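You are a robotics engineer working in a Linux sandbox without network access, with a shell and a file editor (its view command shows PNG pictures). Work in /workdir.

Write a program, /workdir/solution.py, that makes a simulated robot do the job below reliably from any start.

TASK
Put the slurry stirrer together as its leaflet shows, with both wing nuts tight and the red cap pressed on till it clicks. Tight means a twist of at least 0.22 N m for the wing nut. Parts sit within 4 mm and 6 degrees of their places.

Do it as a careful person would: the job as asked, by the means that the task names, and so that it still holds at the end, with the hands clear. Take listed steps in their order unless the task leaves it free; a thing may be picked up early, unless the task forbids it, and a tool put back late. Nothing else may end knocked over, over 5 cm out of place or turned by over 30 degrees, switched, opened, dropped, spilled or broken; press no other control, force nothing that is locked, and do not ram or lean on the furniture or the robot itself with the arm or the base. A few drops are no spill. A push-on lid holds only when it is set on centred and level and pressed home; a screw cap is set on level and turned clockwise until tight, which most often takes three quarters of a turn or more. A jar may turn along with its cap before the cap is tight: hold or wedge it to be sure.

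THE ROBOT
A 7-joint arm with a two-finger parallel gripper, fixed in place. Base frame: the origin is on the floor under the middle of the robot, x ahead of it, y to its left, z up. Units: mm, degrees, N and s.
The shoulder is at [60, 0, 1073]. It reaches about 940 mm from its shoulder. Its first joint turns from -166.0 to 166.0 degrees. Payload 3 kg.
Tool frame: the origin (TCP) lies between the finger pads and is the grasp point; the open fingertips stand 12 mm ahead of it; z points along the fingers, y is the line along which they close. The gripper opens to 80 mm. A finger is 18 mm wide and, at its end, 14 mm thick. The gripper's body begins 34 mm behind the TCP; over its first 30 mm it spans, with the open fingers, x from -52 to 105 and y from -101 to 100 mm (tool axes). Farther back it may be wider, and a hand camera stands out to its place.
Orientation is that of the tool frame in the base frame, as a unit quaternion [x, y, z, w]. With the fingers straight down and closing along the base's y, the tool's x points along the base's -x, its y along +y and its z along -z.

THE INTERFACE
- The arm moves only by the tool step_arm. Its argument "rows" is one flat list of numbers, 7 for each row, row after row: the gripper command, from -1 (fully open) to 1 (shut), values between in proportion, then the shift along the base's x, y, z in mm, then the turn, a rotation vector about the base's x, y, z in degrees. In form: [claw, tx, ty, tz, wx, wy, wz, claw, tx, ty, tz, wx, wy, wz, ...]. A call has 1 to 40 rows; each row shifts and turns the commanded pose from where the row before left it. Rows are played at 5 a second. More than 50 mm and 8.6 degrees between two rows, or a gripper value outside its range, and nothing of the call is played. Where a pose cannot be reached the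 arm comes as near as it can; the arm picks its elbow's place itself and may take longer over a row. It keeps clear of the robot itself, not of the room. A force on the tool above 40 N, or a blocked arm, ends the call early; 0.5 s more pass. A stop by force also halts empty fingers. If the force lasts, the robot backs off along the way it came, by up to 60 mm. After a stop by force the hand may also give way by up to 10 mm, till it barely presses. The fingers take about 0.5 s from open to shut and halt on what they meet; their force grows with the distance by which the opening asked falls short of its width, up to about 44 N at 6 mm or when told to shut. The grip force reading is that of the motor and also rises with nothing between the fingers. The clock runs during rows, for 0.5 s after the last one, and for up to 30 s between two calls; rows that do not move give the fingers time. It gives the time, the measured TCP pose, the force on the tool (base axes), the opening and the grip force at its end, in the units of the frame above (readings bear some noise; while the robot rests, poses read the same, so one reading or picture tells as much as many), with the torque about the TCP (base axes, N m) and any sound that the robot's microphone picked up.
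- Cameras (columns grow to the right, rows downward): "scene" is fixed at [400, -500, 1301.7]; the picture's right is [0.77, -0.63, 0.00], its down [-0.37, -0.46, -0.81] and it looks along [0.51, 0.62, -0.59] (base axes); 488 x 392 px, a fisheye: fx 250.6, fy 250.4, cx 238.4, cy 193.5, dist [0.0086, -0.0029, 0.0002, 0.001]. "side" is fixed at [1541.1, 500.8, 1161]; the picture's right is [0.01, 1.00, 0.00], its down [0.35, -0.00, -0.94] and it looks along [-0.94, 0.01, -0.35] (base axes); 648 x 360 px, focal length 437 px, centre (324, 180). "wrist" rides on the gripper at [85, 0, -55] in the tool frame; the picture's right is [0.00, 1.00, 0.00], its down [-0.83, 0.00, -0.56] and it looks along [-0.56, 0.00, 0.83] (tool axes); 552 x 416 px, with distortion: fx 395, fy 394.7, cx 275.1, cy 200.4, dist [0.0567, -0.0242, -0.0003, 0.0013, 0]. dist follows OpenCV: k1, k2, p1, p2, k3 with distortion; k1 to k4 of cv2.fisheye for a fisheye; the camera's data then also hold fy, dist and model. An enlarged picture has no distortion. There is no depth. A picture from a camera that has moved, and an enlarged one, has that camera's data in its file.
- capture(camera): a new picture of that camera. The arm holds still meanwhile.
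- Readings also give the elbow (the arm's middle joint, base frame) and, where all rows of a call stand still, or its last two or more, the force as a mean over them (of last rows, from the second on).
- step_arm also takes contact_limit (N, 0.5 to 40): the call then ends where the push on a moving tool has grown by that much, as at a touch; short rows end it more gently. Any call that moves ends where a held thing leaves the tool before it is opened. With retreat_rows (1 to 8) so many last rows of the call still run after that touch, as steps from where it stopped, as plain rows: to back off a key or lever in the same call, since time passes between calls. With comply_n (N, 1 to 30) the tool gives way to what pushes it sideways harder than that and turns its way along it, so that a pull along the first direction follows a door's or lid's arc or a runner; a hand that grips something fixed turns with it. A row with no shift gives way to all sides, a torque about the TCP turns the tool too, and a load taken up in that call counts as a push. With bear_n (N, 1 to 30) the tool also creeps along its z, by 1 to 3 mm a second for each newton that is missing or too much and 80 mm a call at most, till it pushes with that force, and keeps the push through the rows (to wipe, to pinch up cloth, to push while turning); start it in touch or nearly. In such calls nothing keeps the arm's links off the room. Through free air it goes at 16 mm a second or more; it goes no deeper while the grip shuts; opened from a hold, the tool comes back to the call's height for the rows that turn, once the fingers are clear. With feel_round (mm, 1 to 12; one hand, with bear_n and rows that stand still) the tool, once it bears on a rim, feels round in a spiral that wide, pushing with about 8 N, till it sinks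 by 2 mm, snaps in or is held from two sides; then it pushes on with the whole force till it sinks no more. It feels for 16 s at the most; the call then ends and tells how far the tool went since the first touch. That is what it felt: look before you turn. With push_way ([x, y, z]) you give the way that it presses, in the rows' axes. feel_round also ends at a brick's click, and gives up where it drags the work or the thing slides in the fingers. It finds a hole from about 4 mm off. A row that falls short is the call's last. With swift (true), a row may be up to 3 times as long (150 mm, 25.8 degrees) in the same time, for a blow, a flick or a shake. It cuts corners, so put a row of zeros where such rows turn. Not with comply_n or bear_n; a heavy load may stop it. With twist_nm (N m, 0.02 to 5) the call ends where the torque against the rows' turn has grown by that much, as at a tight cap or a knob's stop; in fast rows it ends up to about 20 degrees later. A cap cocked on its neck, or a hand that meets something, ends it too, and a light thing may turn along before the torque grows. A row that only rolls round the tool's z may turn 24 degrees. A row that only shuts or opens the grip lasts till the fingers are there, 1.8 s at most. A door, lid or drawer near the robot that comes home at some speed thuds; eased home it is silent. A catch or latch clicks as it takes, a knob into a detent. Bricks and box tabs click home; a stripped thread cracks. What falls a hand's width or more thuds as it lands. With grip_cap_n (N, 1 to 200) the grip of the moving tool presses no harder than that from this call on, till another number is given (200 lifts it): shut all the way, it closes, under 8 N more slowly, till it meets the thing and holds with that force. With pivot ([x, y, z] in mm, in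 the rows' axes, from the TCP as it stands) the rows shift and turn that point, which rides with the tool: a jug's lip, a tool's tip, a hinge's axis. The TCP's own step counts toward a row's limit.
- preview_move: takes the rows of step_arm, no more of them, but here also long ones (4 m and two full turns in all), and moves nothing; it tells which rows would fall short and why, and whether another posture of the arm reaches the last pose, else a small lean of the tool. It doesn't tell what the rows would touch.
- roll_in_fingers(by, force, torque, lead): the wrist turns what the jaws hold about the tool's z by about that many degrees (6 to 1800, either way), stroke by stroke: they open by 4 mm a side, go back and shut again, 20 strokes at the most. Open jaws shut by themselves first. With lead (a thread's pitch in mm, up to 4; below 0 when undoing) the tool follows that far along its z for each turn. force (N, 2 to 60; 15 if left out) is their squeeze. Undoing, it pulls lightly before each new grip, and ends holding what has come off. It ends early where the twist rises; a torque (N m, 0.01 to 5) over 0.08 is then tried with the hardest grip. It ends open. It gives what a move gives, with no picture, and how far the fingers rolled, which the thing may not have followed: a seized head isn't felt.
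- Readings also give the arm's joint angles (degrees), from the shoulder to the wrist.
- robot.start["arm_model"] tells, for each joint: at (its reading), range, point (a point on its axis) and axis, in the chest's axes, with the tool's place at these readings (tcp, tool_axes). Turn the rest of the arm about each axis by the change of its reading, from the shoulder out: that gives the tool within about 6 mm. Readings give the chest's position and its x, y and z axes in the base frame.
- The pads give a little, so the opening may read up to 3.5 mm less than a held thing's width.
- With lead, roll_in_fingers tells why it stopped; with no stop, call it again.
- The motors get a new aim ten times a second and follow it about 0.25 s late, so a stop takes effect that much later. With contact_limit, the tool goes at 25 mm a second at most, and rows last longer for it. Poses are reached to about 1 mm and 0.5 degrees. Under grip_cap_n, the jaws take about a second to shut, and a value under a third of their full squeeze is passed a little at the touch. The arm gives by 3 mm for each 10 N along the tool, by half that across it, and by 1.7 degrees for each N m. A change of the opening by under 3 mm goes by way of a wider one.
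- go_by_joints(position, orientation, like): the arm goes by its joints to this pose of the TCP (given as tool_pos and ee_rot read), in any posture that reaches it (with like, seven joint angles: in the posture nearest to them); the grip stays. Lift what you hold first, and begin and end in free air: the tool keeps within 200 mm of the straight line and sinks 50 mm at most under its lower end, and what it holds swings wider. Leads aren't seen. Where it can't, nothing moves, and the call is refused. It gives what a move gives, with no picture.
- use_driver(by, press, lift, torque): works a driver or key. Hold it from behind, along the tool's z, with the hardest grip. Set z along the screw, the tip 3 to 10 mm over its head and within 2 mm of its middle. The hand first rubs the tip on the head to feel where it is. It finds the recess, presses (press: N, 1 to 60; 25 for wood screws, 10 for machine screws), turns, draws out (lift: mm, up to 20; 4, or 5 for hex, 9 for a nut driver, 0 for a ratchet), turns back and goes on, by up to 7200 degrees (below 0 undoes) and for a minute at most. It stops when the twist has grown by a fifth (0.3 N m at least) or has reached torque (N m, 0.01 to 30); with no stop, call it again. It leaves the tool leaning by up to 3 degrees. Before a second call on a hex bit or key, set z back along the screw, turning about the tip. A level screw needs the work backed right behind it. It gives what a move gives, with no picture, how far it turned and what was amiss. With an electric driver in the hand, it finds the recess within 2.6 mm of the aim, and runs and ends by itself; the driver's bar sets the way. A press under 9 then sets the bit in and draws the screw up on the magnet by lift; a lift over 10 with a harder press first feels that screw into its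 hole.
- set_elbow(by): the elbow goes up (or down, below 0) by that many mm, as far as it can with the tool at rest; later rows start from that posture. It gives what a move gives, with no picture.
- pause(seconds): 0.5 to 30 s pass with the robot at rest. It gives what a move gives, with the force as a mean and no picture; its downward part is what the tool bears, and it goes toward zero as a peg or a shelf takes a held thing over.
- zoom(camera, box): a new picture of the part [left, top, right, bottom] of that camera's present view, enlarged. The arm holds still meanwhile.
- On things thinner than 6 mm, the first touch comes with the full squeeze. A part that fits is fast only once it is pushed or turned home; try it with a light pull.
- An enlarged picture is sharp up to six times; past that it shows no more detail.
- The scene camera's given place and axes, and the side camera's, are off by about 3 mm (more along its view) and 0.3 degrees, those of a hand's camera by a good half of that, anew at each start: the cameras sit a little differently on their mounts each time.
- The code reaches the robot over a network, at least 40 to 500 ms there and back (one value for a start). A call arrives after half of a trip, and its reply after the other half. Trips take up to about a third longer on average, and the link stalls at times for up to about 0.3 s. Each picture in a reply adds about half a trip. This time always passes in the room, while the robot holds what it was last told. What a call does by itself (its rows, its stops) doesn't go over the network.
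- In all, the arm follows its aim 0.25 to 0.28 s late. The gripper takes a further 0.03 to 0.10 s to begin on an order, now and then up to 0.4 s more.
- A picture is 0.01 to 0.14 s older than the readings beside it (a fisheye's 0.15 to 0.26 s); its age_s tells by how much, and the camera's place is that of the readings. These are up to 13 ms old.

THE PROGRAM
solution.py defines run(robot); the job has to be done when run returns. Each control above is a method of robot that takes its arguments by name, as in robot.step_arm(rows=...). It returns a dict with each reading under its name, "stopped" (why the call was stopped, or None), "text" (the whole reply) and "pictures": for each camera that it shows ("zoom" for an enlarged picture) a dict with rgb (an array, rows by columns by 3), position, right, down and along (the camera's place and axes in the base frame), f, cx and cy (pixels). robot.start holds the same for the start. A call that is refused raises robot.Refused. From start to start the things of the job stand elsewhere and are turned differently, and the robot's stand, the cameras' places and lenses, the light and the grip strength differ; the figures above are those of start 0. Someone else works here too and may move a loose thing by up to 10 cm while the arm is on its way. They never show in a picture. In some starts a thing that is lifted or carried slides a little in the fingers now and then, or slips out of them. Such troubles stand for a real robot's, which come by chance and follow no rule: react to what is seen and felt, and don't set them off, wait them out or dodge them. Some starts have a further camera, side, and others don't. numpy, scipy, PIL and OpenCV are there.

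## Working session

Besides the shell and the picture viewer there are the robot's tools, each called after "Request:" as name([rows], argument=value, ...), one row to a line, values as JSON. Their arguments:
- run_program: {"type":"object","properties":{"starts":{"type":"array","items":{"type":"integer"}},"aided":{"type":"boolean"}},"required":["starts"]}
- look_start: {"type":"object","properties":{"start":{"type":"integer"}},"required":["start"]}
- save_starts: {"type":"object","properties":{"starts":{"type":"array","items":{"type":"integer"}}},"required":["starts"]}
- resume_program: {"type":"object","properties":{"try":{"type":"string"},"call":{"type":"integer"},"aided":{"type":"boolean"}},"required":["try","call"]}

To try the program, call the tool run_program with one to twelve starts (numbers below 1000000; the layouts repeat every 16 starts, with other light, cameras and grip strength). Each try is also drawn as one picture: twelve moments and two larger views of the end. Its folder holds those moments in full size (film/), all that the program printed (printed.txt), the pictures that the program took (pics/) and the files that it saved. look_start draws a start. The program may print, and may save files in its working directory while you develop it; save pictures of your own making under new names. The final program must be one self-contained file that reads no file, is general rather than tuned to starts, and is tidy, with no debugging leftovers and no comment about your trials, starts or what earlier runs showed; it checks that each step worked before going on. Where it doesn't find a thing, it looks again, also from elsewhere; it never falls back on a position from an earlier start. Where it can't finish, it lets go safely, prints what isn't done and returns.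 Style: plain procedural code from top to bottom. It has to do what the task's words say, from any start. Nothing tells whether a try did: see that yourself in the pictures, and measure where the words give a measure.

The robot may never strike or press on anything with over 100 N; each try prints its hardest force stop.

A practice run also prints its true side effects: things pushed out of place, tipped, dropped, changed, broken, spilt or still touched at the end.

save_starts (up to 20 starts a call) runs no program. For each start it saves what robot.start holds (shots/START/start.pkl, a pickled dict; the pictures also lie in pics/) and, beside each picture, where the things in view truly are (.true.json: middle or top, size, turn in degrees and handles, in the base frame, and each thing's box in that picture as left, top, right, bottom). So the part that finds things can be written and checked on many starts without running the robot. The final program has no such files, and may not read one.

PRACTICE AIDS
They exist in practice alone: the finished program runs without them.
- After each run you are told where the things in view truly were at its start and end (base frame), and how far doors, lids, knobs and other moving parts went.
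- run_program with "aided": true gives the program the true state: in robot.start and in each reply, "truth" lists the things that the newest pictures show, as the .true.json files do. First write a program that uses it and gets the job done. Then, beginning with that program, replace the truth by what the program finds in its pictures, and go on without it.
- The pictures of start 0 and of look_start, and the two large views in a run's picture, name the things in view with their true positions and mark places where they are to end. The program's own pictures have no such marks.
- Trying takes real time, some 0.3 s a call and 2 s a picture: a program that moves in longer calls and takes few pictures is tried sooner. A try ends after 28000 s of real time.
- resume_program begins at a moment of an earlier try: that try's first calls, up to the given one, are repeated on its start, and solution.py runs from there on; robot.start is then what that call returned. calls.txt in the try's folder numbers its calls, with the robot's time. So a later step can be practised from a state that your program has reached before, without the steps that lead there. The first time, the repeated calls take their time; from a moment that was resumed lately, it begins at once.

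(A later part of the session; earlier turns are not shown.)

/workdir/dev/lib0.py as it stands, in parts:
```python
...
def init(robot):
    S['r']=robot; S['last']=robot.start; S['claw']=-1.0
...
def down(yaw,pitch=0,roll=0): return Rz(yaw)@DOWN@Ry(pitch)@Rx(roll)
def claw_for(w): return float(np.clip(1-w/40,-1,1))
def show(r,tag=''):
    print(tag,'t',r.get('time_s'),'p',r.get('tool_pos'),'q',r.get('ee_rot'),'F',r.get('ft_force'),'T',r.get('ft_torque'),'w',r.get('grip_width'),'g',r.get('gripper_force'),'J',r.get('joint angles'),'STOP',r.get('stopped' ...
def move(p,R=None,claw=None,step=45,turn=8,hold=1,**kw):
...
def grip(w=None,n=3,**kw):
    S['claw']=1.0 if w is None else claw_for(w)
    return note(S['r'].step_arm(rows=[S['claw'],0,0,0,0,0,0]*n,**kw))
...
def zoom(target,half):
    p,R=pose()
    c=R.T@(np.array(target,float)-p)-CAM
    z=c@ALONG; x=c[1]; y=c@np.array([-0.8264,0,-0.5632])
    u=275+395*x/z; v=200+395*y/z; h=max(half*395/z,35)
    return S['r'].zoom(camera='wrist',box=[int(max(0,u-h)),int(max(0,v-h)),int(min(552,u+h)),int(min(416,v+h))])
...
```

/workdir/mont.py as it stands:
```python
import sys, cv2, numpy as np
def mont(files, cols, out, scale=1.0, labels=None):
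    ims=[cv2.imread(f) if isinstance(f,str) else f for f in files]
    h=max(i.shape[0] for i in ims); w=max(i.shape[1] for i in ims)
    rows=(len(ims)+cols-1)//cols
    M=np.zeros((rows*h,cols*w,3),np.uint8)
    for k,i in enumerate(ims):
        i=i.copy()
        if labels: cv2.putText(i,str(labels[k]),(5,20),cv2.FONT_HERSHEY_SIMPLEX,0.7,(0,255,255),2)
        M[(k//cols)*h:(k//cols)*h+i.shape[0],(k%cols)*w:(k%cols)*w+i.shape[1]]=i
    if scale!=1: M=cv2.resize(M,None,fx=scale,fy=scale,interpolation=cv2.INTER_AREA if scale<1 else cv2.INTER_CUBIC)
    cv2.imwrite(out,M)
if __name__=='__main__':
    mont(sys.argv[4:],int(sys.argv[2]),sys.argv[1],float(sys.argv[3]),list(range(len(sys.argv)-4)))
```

View /workdir/v/a.png

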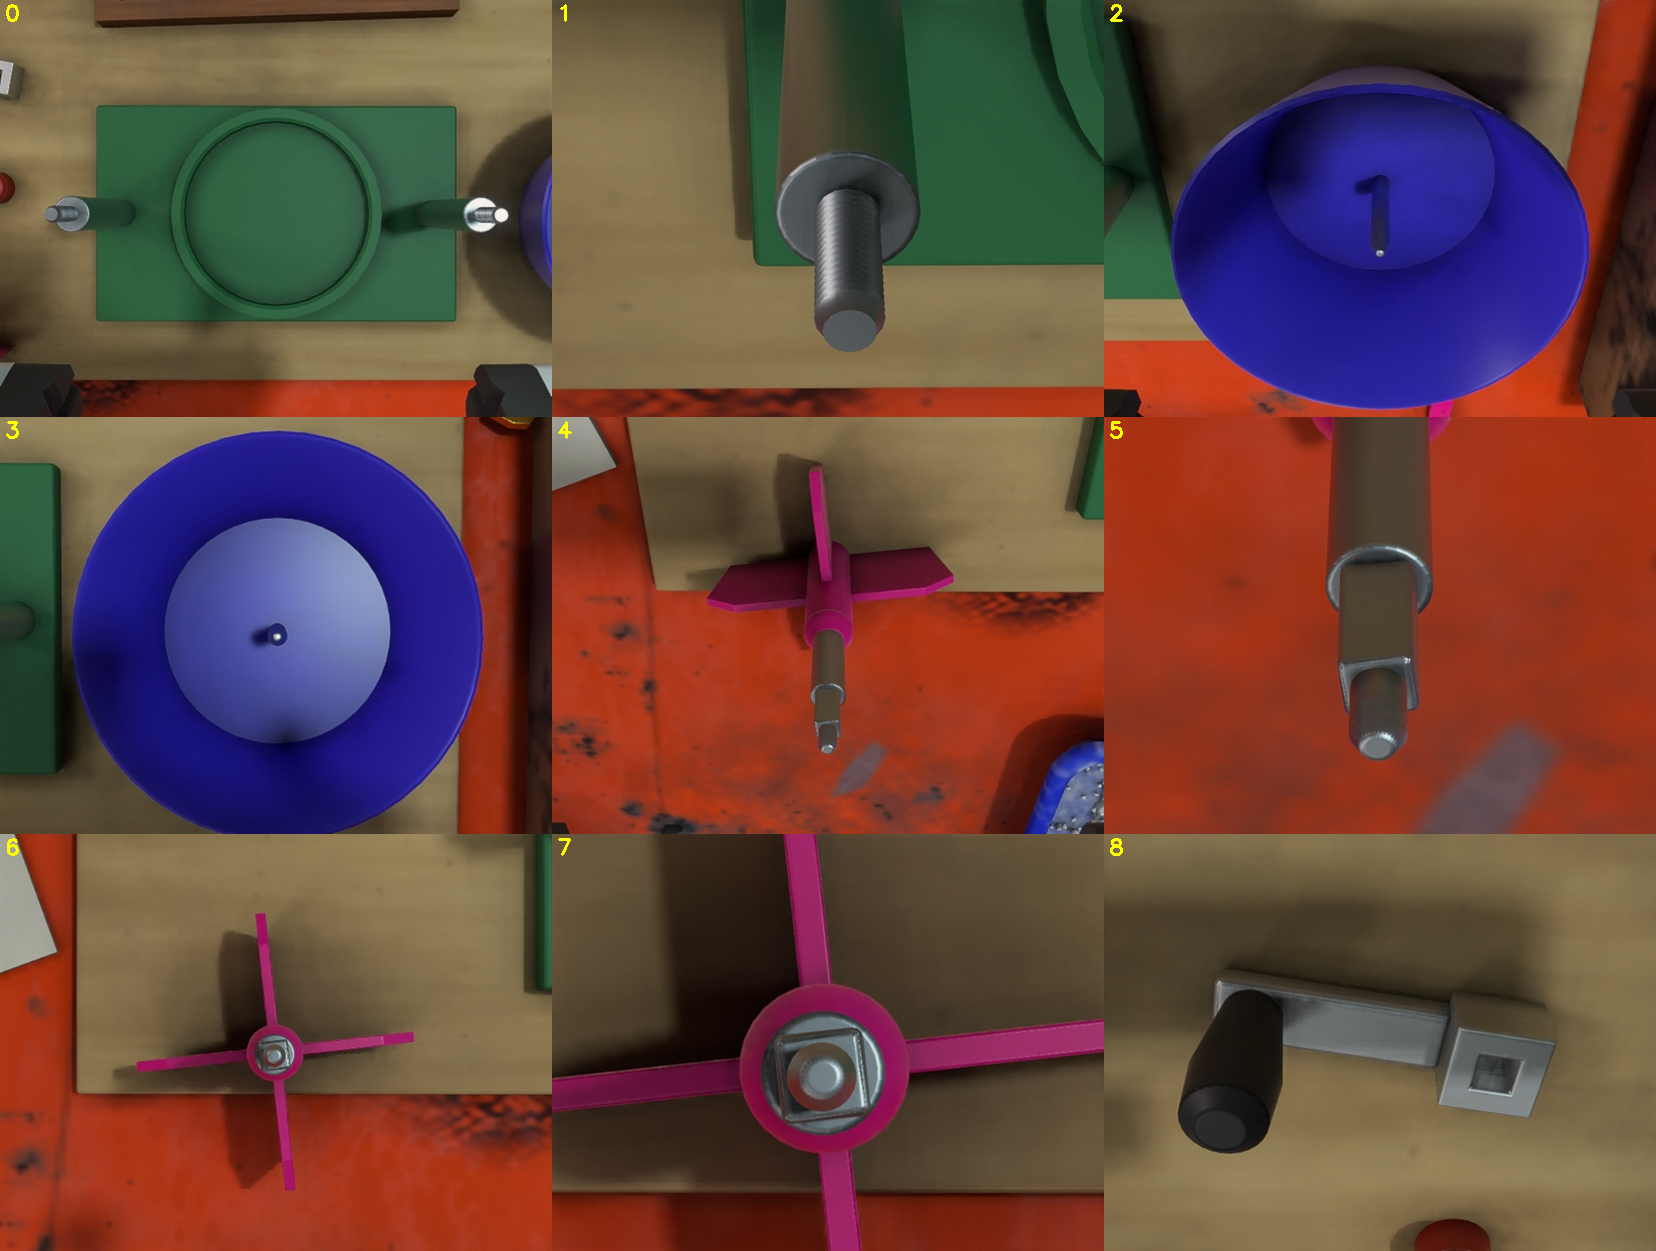

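View /workdir/v/b.png

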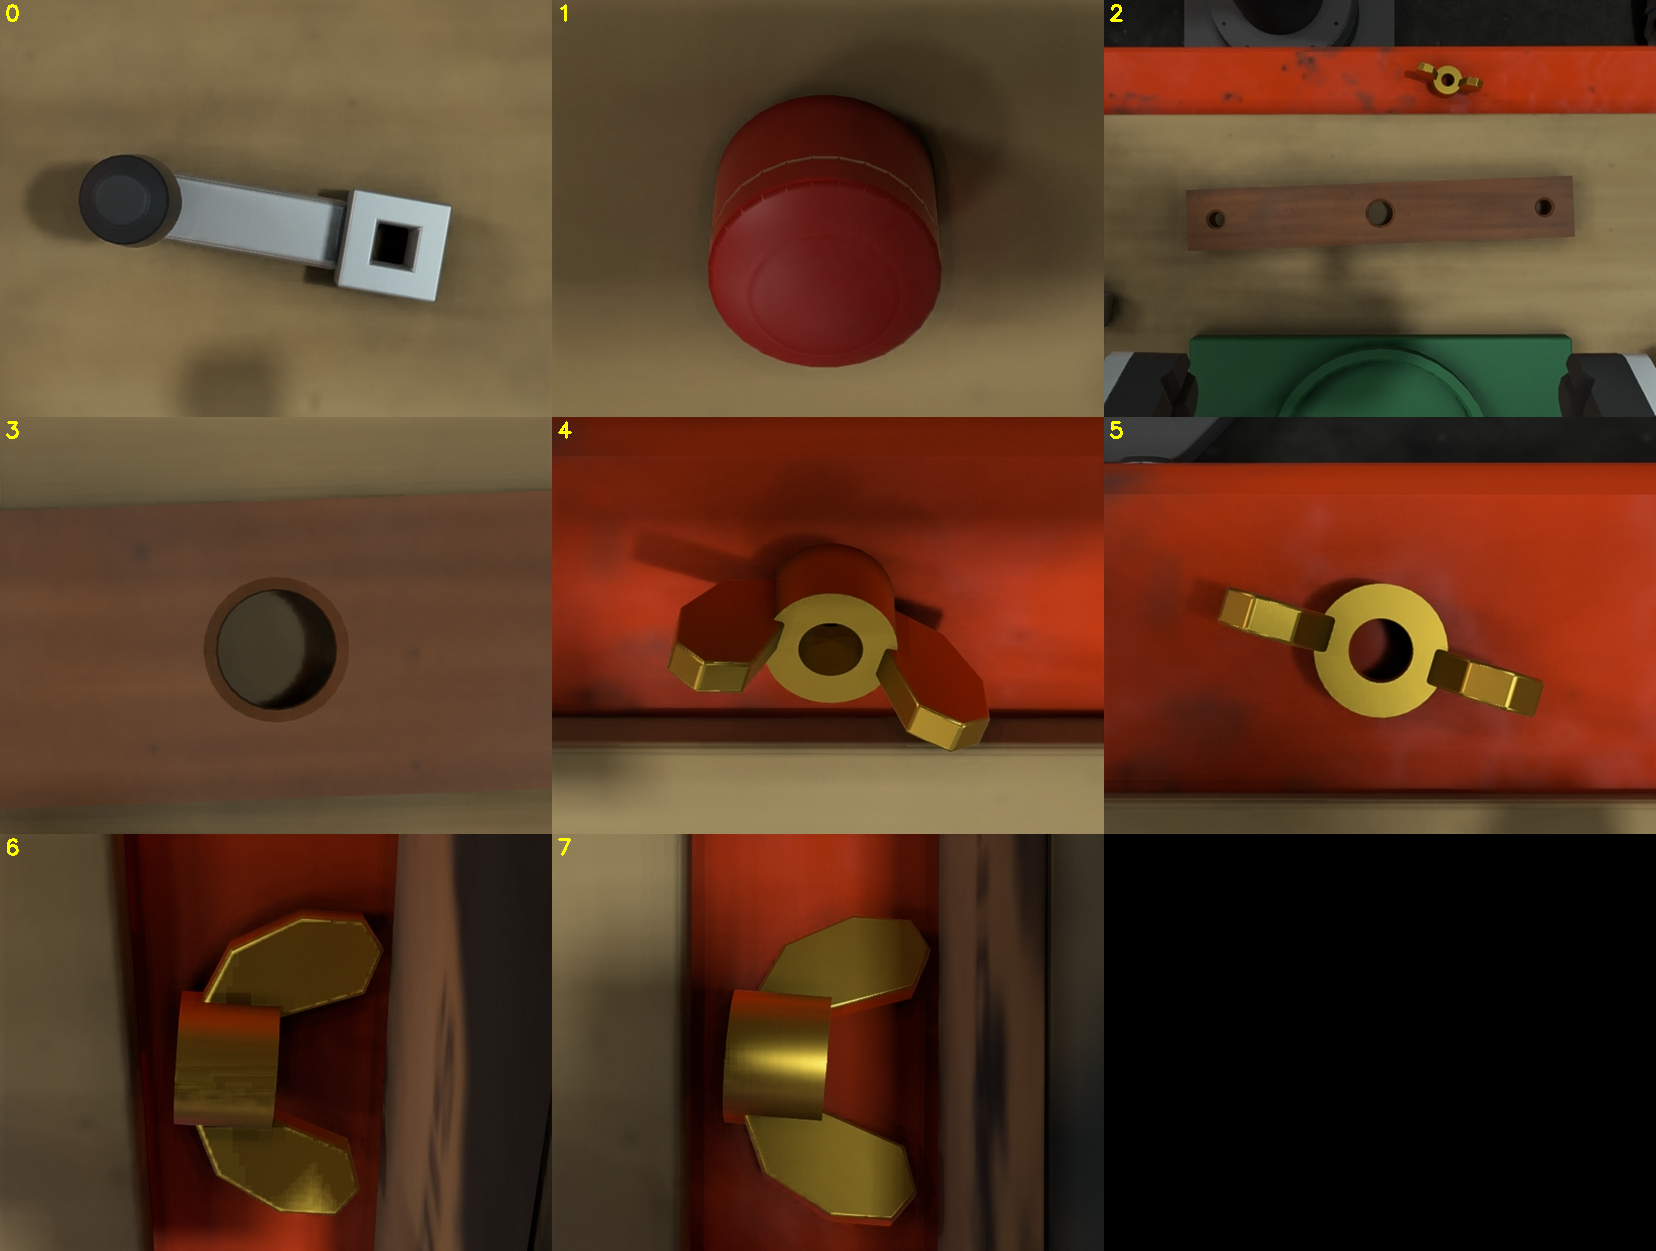

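```bash
cd /workdir; cat runs/004_start1/pics/000_side.json; echo; cat runs/004_start1/pics/004_zoom.json; ls runs/004_start1/pics | head -20; cat > dev/e2.py <<'E'
def run(robot):
    init(robot)
    P=robot.start['pictures']
    def zz(cam,c,half):
        k=P[cam]; d=np.array(c)-k['position']; x,y,z=d@k['right'],d@k['down'],d@k['along']
        if k.get('model')=='fisheye':
            rr=np.hypot(x,y); th=np.arctan2(rr,z); u=k['cx']+k['f']*th*x/rr; v=k['cy']+k['f']*th*y/rr
        else: u=k['cx']+k['f']*x/z; v=k['cy']+k['f']*y/z
        h=half*k['f']/np.linalg.norm(d)
        return robot.zoom(camera=cam,box=[int(u-h),int(max(0,v-h)),int(u+h),int(v+h)])
    c=np.array([560,195,1080.])
    out=[]
    d=P['side']['position']-c; a0=np.degrees(np.arctan2(d[1],d[0])); print(a0,P['side']['position'])
    for k,(a,w) in enumerate([(0,80),(90,80),(-90,30),(-170,0)]):
        r=move(c,down(a0+a),claw=claw_for(w),hold=3); show(r); print(r['text'].split('\n')[-3])
        z=zz('side',c+[0,0,70],140); z2=zz('side',c+[0,0,20],50); w=robot.capture(camera='wrist')
        out.append((r,z,z2,w))
    pickle.dump(out,open('grip.pkl','wb'))
E
cat dev/lib0.py dev/e2.py > solution.py
```

```text
{"position": [1390.8, -447.6, 1289.6], "right": [0.5053, 0.8629, 0.0], "down": [0.3805, -0.2228, -0.8975], "along": [-0.7745, 0.4536, -0.441], "f": 475.8, "cx": 324.0, "cy": 180.0, "age_s": 0.014}
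{"position": [578.4, 193.3, 1110.8], "right": [-0.0017, 1.0, 0.0055], "down": [1.0, 0.0017, 0.0009], "along": [0.0009, 0.0055, -1.0], "f": 514.2, "cx": 277.6, "cy": 210.8, "age_s": 0.043}000_scene.json
000_scene.png
000_side.json
000_side.png
000_wrist.json
000_wrist.png
004_zoom.json
004_zoom.png
009_zoom.json
009_zoom.png
014_zoom.json
014_zoom.png
019_zoom.json
019_zoom.png
024_zoom.json
024_zoom.png
025_zoom.json
025_zoom.png
030_zoom.json
030_zoom.png
```

Request:
run_program(starts=[1])

```text
start 1: the program ran to its end; ended at 22 s after 16 calls; force stops 0; side effects: none; picture: runs/005_start1/film.png
truly, at the start (base frame, mm): small stirrer bowl middle [583.0, 417.0, 795.0], turned -90.0 degrees; stirrer paddle middle [675.0, -32.0, 820.0], turned 6.0 degrees; bridge bar middle [428.0, 195.0, 766.0], turned -88.0 degrees; crank middle [483.0, -16.0, 782.0], turned -100.0 degrees; wing nut middle [467.0, 524.0, 759.0], turned -4.0 degrees; wing nut middle [342.0, 238.0, 763.0], turned 73.0 degrees; shaft cap middle [561.0, 5.0, 768.0], turned 6.0 degrees; plywood work board middle [528.0, 195.0, 754.0], turned -90.0 degrees; stirrer stand middle [578.0, 195.0, 819.0], turned -90.0 degrees
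truly, at the end (base frame, mm): small stirrer bowl middle [583.0, 417.0, 795.0], turned -90.0 degrees; stirrer paddle middle [675.0, -32.0, 820.0], turned 6.0 degrees; bridge bar middle [428.0, 195.0, 766.0], turned -88.0 degrees; crank middle [483.0, -16.0, 782.0], turned -100.0 degrees; wing nut middle [467.0, 524.0, 759.0], turned -4.0 degrees; wing nut middle [342.0, 238.0, 763.0], turned 73.0 degrees; shaft cap middle [561.0, 5.0, 768.0], turned 6.0 degrees; stirrer stand middle [578.0, 195.0, 819.0], turned -90.0 degrees; plywood work board middle [528.0, 195.0, 754.0], turned -90.0 degrees
-37.72092452537872 [1390.8 -447.6 1289.6]
 t 2.3 p [560.4, 193.7, 1081.1] q [0.322, 0.947, 0.002, 0.0] F [0.2, 0.2, 0.4] T [-0.01, 0.02, 0.01] w 79.8 g 0.1 J [7.2, -2.4, 13.7, 119.8, 0.9, 62.4, 58.1] STOP None
joints allow a turn about the tool's z of: [60.0, -260.0]
 t 7.2 p [560.1, 195.7, 1078.4] q [-0.441, 0.898, -0.001, 0.002] F [-0.1, -0.2, -0.4] T [0.02, -0.01, 0.0] w 79.8 g 0.1 J [9.0, -2.2, 12.3, 120.1, 0.4, 61.9, -31.2] STOP None
joints allow a turn about the tool's z of: [150.0, -170.0]
 t 16.4 p [559.9, 195.9, 1080.9] q [0.899, 0.438, 0.001, 0.001] F [0.4, -0.7, 0.5] T [0.04, -0.01, -0.02] w 30.1 g 0.1 J [118.0, -47.6, -78.8, 116.4, -47.4, 80.1, -177.1] STOP None
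joints allow a turn about the tool's z of: [320.0, -40.0]
 t 20.9 p [560.6, 195.0, 1079.9] q [0.971, -0.239, 0.0, -0.001] F [-0.2, 0.3, 0.2] T [0.0, -0.01, 0.03] w 0.0 g 32.2 J [112.5, -29.6, -81.6, 118.1, -31.3, 69.7, -108.3] STOP None
joints allow a turn about the tool's z of: [240.0, -120.0]
```

```bash
cd /workdir; R=$(ls -d runs/* | tail -1); ls $R $R/pics; cd $R/pics; python3 /workdir/mont.py /workdir/v/a.png 3 1 $(ls *zoom.png *wrist.png| sed -n 2,13p)
```

```text
runs/005_start1:
calls.txt
film
film.png
grip.pkl
pics
printed.txt
solution.py

runs/005_start1/pics:
000_scene.json
000_scene.png
000_side.json
000_side.png
000_wrist.json
000_wrist.png
002_zoom.json
002_zoom.png
003_zoom.json
003_zoom.png
004_wrist.json
004_wrist.png
007_zoom.json
007_zoom.png
008_zoom.json
008_zoom.png
009_wrist.json
009_wrist.png
012_zoom.json
012_zoom.png
013_zoom.json
013_zoom.png
014_wrist.json
014_wrist.png
016_zoom.json
016_zoom.png
017_zoom.json
017_zoom.png
019_wrist.json
019_wrist.png
```

View /workdir/v/a.png

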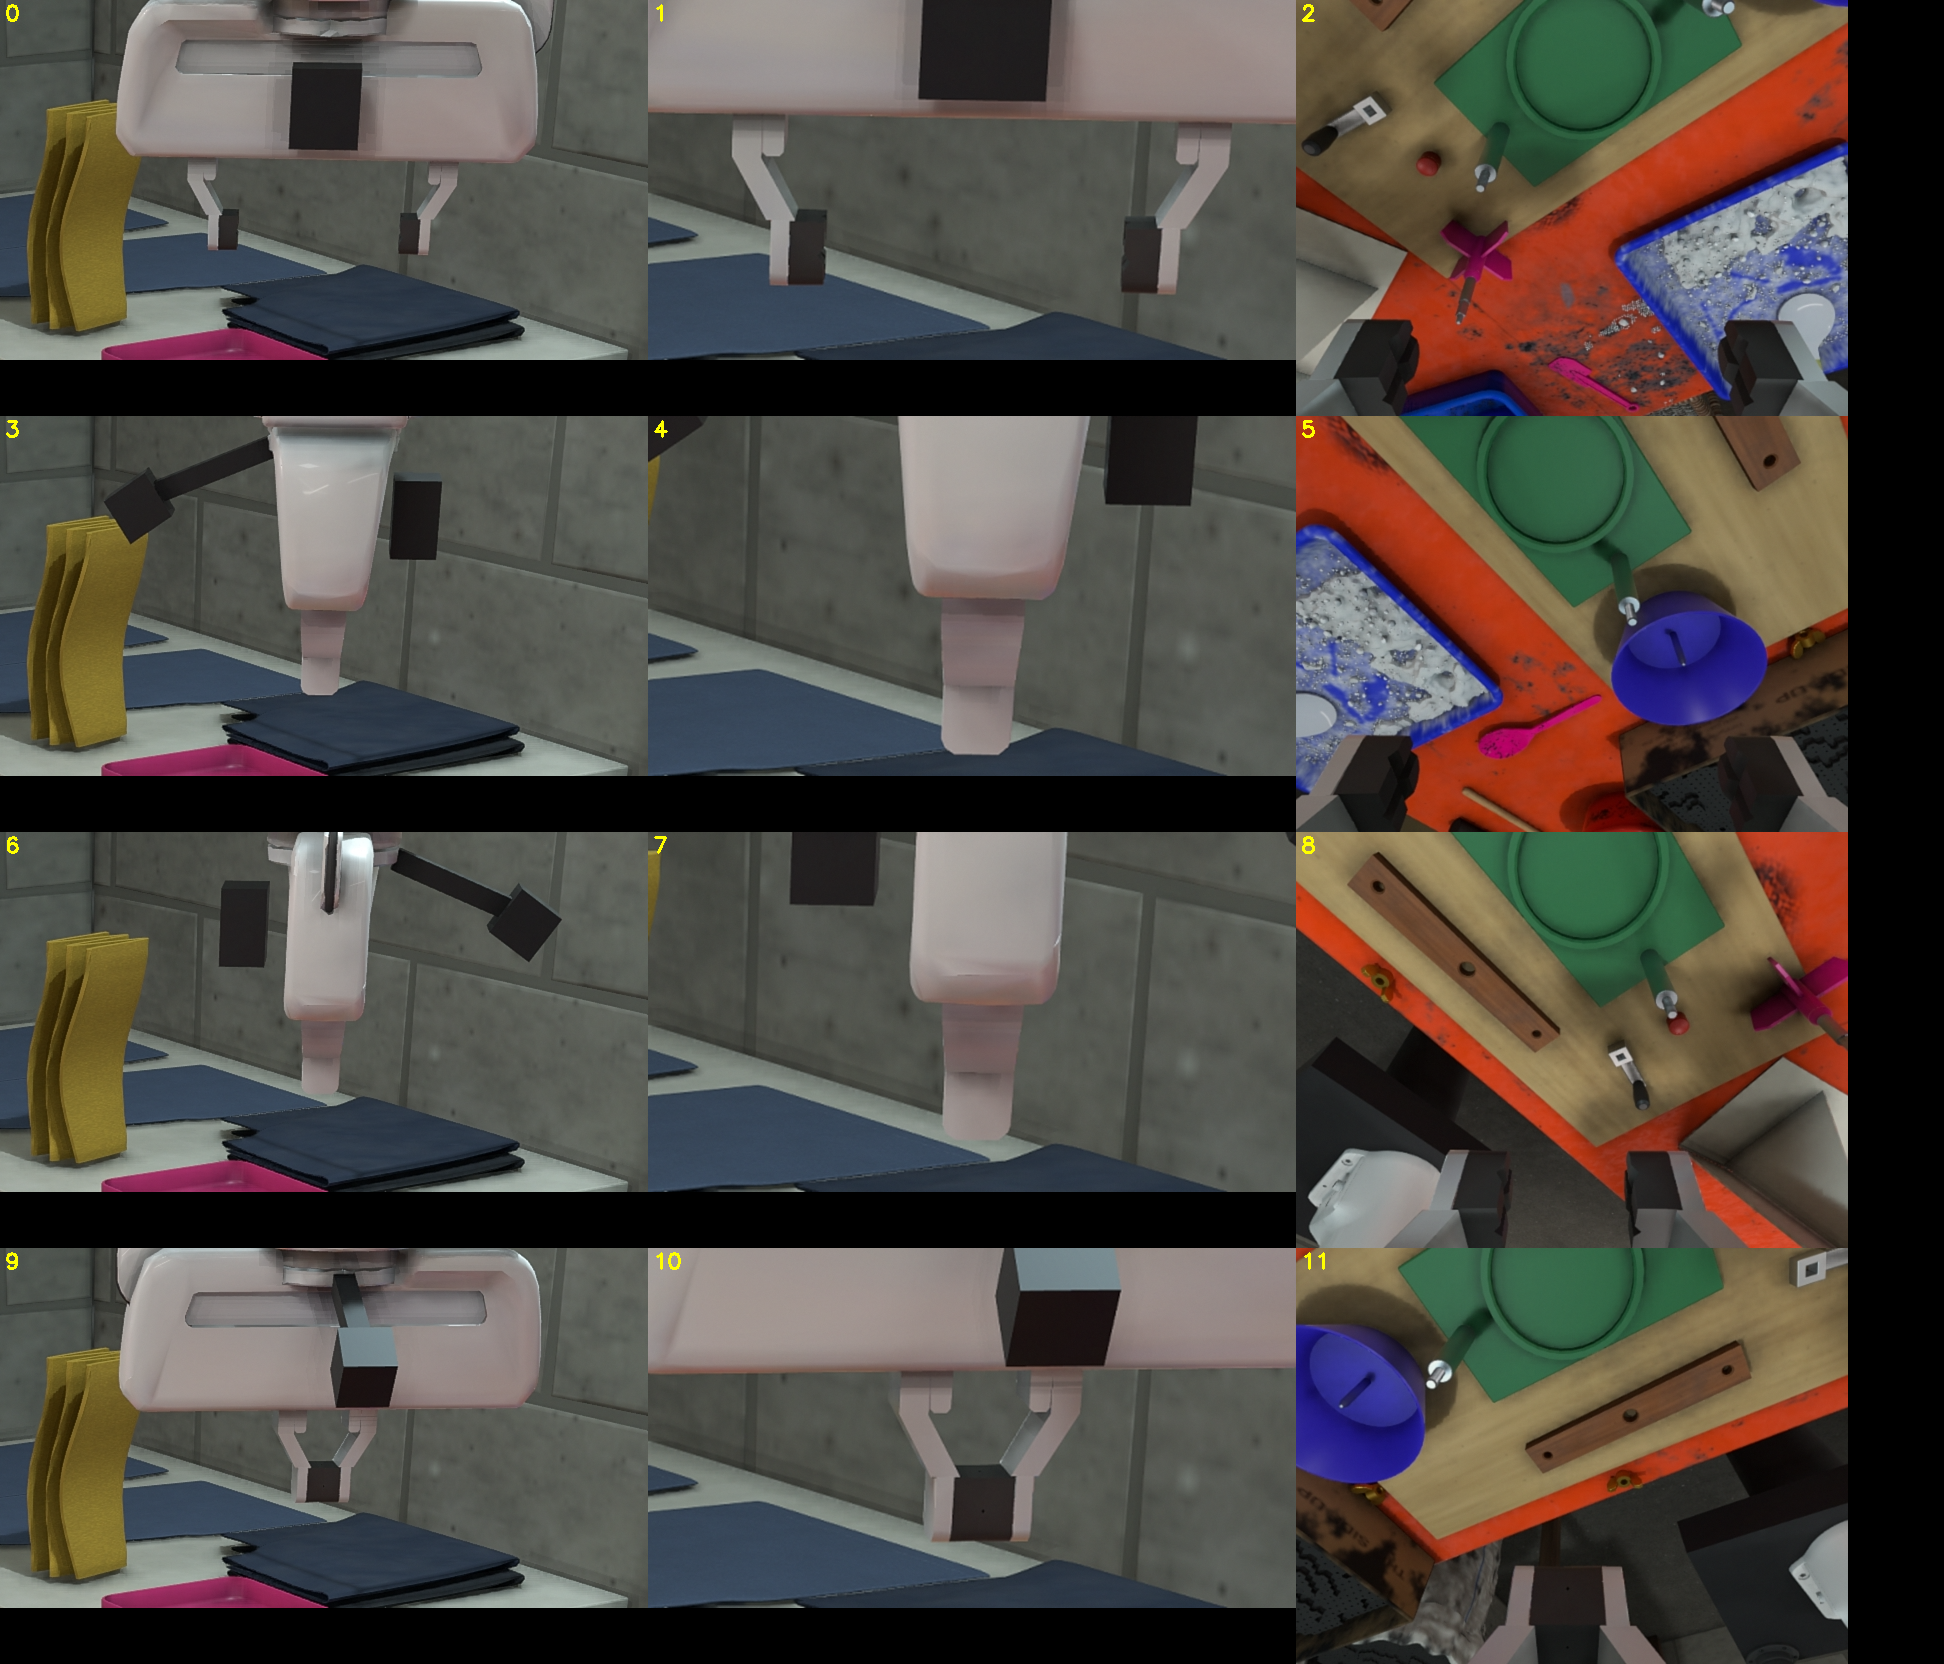

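```bash
cd /workdir; cat > dev/tools.py <<'E'
import numpy as np, cv2, json, pickle, sys
sys.path.insert(0,'/workdir')
from mont import mont
from scipy.spatial.transform import Rotation as Rot
def load(path):
    k=json.load(open(path.replace('.png','.json')))
    for a in ('position','right','down','along'): k[a]=np.array(k[a])
    k['rgb']=cv2.imread(path)[:,:,::-1].copy(); return k
def proj(k,X):
    d=np.asarray(X,float)-k['position']; x,y,z=d@k['right'],d@k['down'],d@k['along']
    x,y=x/z,y/z
    if k.get('model')=='radial':
        k1,k2,p1,p2,_=k['dist']; r=x*x+y*y; s=1+k1*r+k2*r*r
        x,y=x*s+2*p1*x*y+p2*(r+2*x*x),y*s+p1*(r+2*y*y)+2*p2*x*y
    return np.stack([k['cx']+k['f']*x,k['cy']+k.get('fy',k['f'])*y],-1)
def rect(k,o,a,b,ra,rb,s=4,grid=10,gain=1.0):
    A,B=np.meshgrid(np.arange(ra[0],ra[1],1/s),np.arange(rb[0],rb[1],1/s))
    uv=proj(k,np.array(o)+A[...,None]*np.array(a)+B[...,None]*np.array(b)).astype(np.float32)-0.5
    im=cv2.remap(k['rgb'][:,:,::-1].copy(),uv[...,0],uv[...,1],cv2.INTER_CUBIC)
    im=np.clip(im*gain,0,255).astype(np.uint8); ov=im.copy()
    for g in np.arange(np.ceil(ra[0]/grid)*grid,ra[1],grid):
        x=int(round((g-ra[0])*s)); cv2.line(ov,(x,0),(x,im.shape[0]),(0,255,255) if g==0 else (255,255,0),1)
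    for g in np.arange(np.ceil(rb[0]/grid)*grid,rb[1],grid):
        y=int(round((g-rb[0])*s)); cv2.line(ov,(0,y),(im.shape[1],y),(0,255,255) if g==0 else (255,255,0),1)
    im=cv2.addWeighted(im,0.65,ov,0.35,0)
    for g in np.arange(np.ceil(ra[0]/grid)*grid,ra[1],grid): cv2.putText(im,'%g'%g,(int((g-ra[0])*s)-8,10),0,0.33,(0,255,255),1)
    for g in np.arange(np.ceil(rb[0]/grid)*grid,rb[1],grid): cv2.putText(im,'%g'%g,(0,int((g-rb[0])*s)+3),0,0.33,(0,255,255),1)
    return im
E
python3 - <<'E'
import sys; sys.path.insert(0,'/workdir/dev')
from tools import *
o=pickle.load(open('/workdir/runs/005_start1/grip.pkl','rb'))
ims=[]
for i,ax,which,ra,rb,s in [(1,0,1,(-70,130),(-120,20),4),(0,1,1,(-110,110),(-120,20),4),(0,1,2,(0,80),(-50,20),9),(1,0,2,(-40,40),(-50,20),9)]:
    r=o[i][0]; p=np.array(r['tool_pos']); R=Rot.from_quat(r['ee_rot']).as_matrix()
    k=o[i][which]['pictures']['zoom']
    ims.append(rect(k,p,R[:,ax],R[:,2],ra,rb,s))
mont(ims,2,'/workdir/v/a.png')
for r,z,z2,w in o:
    p=np.array(r['tool_pos']); R=Rot.from_quat(r['ee_rot']).as_matrix(); k=w['pictures']['wrist']
    print(R.T@(k['position']-p),R.T@k['along'],R.T@k['right'])
for i in range(16):
    r=pickle.load(open(f'/workdir/shots/{i}/start.pkl','rb'))
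    p=np.array(r['tool_pos']); R=Rot.from_quat(r['ee_rot']).as_matrix(); k=r['pictures']['wrist']
    print(i,(R.T@(k['position']-p)).round(1),(R.T@k['along']).round(4),(R.T@k['right']).round(4),k['f'],k['cx'],k['cy'])
E
```

```text
[ 84.86354512  -0.91031917 -54.99463637] [-5.62079094e-01  7.47198143e-04  8.27085844e-01] [ 8.77010026e-04  1.00005040e+00 -4.12565155e-04]
[ 85.40000999  -0.19902747 -55.03107015] [-5.62838277e-01  3.80123290e-04  8.26630842e-01] [-3.25300483e-05  9.99987525e-01 -4.56706531e-04]
[ 8.42658607e+01  1.48715010e-02 -5.50224908e+01] [-0.56073093  0.00124479  0.82798967] [ 2.09256045e-03  1.00003222e+00 -2.41103668e-05]
[ 85.06853564   0.91233516 -55.04254617] [-5.62238793e-01  1.94275588e-04  8.26970037e-01] [7.42077357e-04 1.00000484e+00 2.57564530e-04]
0 [ 85.9  -0.2 -55. ] [-0.5632  0.0015  0.8264] [-5.e-04  1.e+00 -2.e-03] 395.0 275.1 200.4
1 [ 85.1  -0.9 -55.2] [-0.5627  0.0009  0.8267] [ 6.e-04  1.e+00 -7.e-04] 395.0 275.1 200.4
2 [ 84.3  -0.3 -54.8] [-5.619e-01  3.000e-04  8.272e-01] [ 2.e-04  1.e+00 -3.e-04] 395.0 275.1 200.4
3 [ 84.3  -0.4 -54.8] [-0.5616  0.0014  0.8275] [ 5.0e-04  1.0e+00 -1.5e-03] 395.0 275.1 200.4
4 [ 85.2  -1.  -55. ] [-5.623e-01 -8.000e-04  8.269e-01] [-1.7e-03  1.0e+00 -3.0e-04] 395.0 275.1 200.4
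5 [ 84.2   0.9 -54.9] [-0.5617  0.0012  0.8274] [-0.0011  1.     -0.0022] 395.0 275.1 200.4
6 [ 84.7   0.6 -54.7] [-0.5633  0.0011  0.8262] [ 8.e-04  1.e+00 -8.e-04] 395.0 275.1 200.4
7 [ 85.9   0.3 -54.8] [-0.5609  0.0011  0.8279] [ 7.e-04  1.e+00 -8.e-04] 395.0 275.1 200.4
8 [ 84.7   0.6 -54.7] [-0.5627  0.0023  0.8267] [ 0.0021  1.     -0.0014] 395.0 275.1 200.4
9 [ 85.2   0.8 -54.9] [-0.562  -0.0016  0.8271] [-2.0e-04  1.0e+00  1.8e-03] 395.0 275.1 200.4
10 [ 84.2   0.  -54.8] [-5.621e-01  7.000e-04  8.271e-01] [-9.0e-04  1.0e+00 -1.4e-03] 395.0 275.1 200.4
11 [ 84.9   0.7 -54.8] [-5.625e-01 -7.000e-04  8.268e-01] [-8.e-04  1.e+00  4.e-04] 395.0 275.1 200.4
12 [ 84.6  -0.2 -54.7] [-0.563  -0.0012  0.8264] [-1.e-03  1.e+00  7.e-04] 395.0 275.1 200.4
13 [ 85.1  -0.7 -55.1] [-5.615e-01 -4.000e-04  8.275e-01] [1.e-04 1.e+00 6.e-04] 395.0 275.1 200.4
14 [ 85.5   0.3 -54.6] [-5.620e-01  2.000e-04  8.271e-01] [4.e-04 1.e+00 0.e+00] 395.0 275.1 200.4
15 [ 84.5   0.5 -54.9] [-5.622e-01  3.000e-04  8.270e-01] [4.e-04 1.e+00 0.e+00] 395.0 275.1 200.4
```

View /workdir/v/a.png

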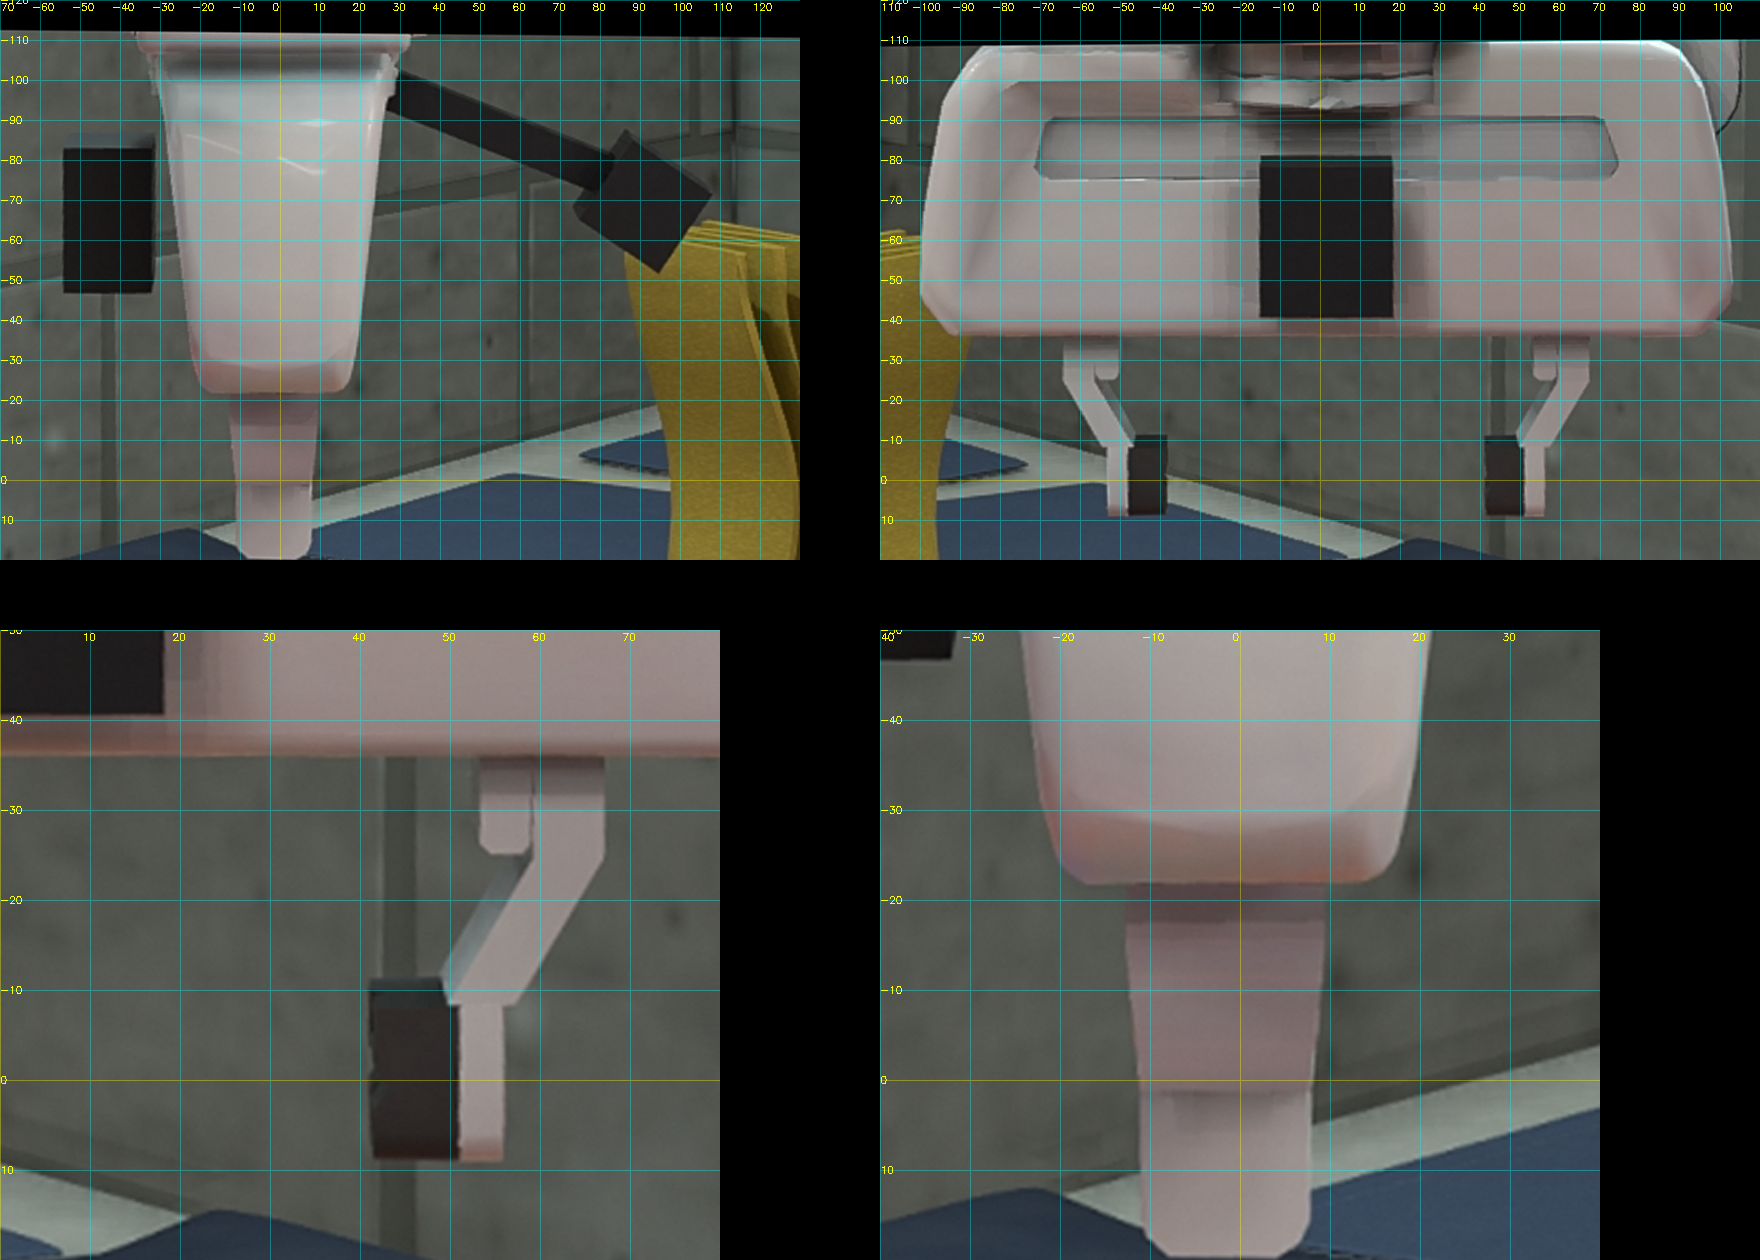

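```bash
cd /workdir; python3 - <<'E'
import sys; sys.path.insert(0,'/workdir/dev')
from tools import *
L=lambda n: load(f'/workdir/runs/004_start1/pics/{n:03d}_zoom.png')
def tri(obs):
    A=np.zeros((3,3));b=np.zeros(3)
    for k,(u,v) in obs:
        d=k['along']+k['right']*(u-k['cx'])/k['f']+k['down']*(v-k['cy'])/k['f']; d/=np.linalg.norm(d)
        M=np.eye(3)-np.outer(d,d); A+=M; b+=M@k['position']
    return np.linalg.solve(A,b)
def onz(k,u,v,z):
    d=k['along']+k['right']*(u-k['cx'])/k['f']+k['down']*(v-k['cy'])/k['f']
    return k['position']+d*(z-k['position'][2])/d[2]
k=L(4)
print('stud tops',onz(k,52,214,879),onz(k,501,215,879))
print('stud top', tri([(k,(52,214)),(L(9),(849-552,331))]), 'shoulder',tri([(k,(72,214)),(L(9),(848-552,210))]))
for z in (767,769,771): print(z,onz(k,97,106,z),onz(k,456,321,z))
print('pin',tri([(L(14),(1380-1104,254)),(L(19),(277,636-417))]), 'bowl floor',tri([(L(14),(1381-1104,178)),(L(19),(277,630-417))]))
print('paddle tip',tri([(L(25),(1378-1104,747-417)),(L(31),(822-552,1079-834))]))
ims=[rect(L(9),[578,90,879],[0,1,0],[0,0,-1],(-20,20),(-10,50),10,5,1.3),
     rect(L(25),[675,-32,882],[0,1,0],[0,0,-1],(-20,20),(-10,50),10,5,1.3),
     rect(L(24),[675,-32,882],[-np.sin(np.radians(6)),np.cos(np.radians(6)),0],[0,0,-1],(-60,60),(-10,135),4.2,10,1.3),
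     rect(L(72),[467,524,759],[np.cos(np.radians(-4)),np.sin(np.radians(-4)),0],[np.sin(np.radians(-4)),-np.cos(np.radians(-4)),0],(-25,25),(-20,20),12,5,1.3),
     rect(L(41),[483,-16,771],[np.cos(np.radians(-100)),np.sin(np.radians(-100)),0],[np.sin(np.radians(-100)),-np.cos(np.radians(-100)),0],(-42,42),(-20,20),7,5,1.3),
     rect(L(36),[483,-16,759],[np.cos(np.radians(-100)),np.sin(np.radians(-100)),0],[0,0,-1],(-42,42),(-65,20),7,5,1.3),
     ]
mont(ims,3,'/workdir/v/a.png')
E
```

```text
stud tops [580.21968052  93.1186524  879.        ] [580.33540402 295.5312848  879.        ]
stud top [580.52202169  92.20741498 878.34835879] shoulder [580.58226214  92.22420919 854.82802325]
767 [508.99103038  74.57168546 767.        ] [652.34298448 314.85182893 767.        ]
769 [509.39480566  75.26236791 769.        ] [651.91283332 314.14472114 769.        ]
771 [509.79858093  75.95305037 771.        ] [651.48268216 313.43761335 771.        ]
pin [584.86235044 415.95113811 818.30128127] bowl floor [584.68024555 416.38792901 761.46532566]
paddle tip [677.26375837 -33.07704449 882.49452283]
```

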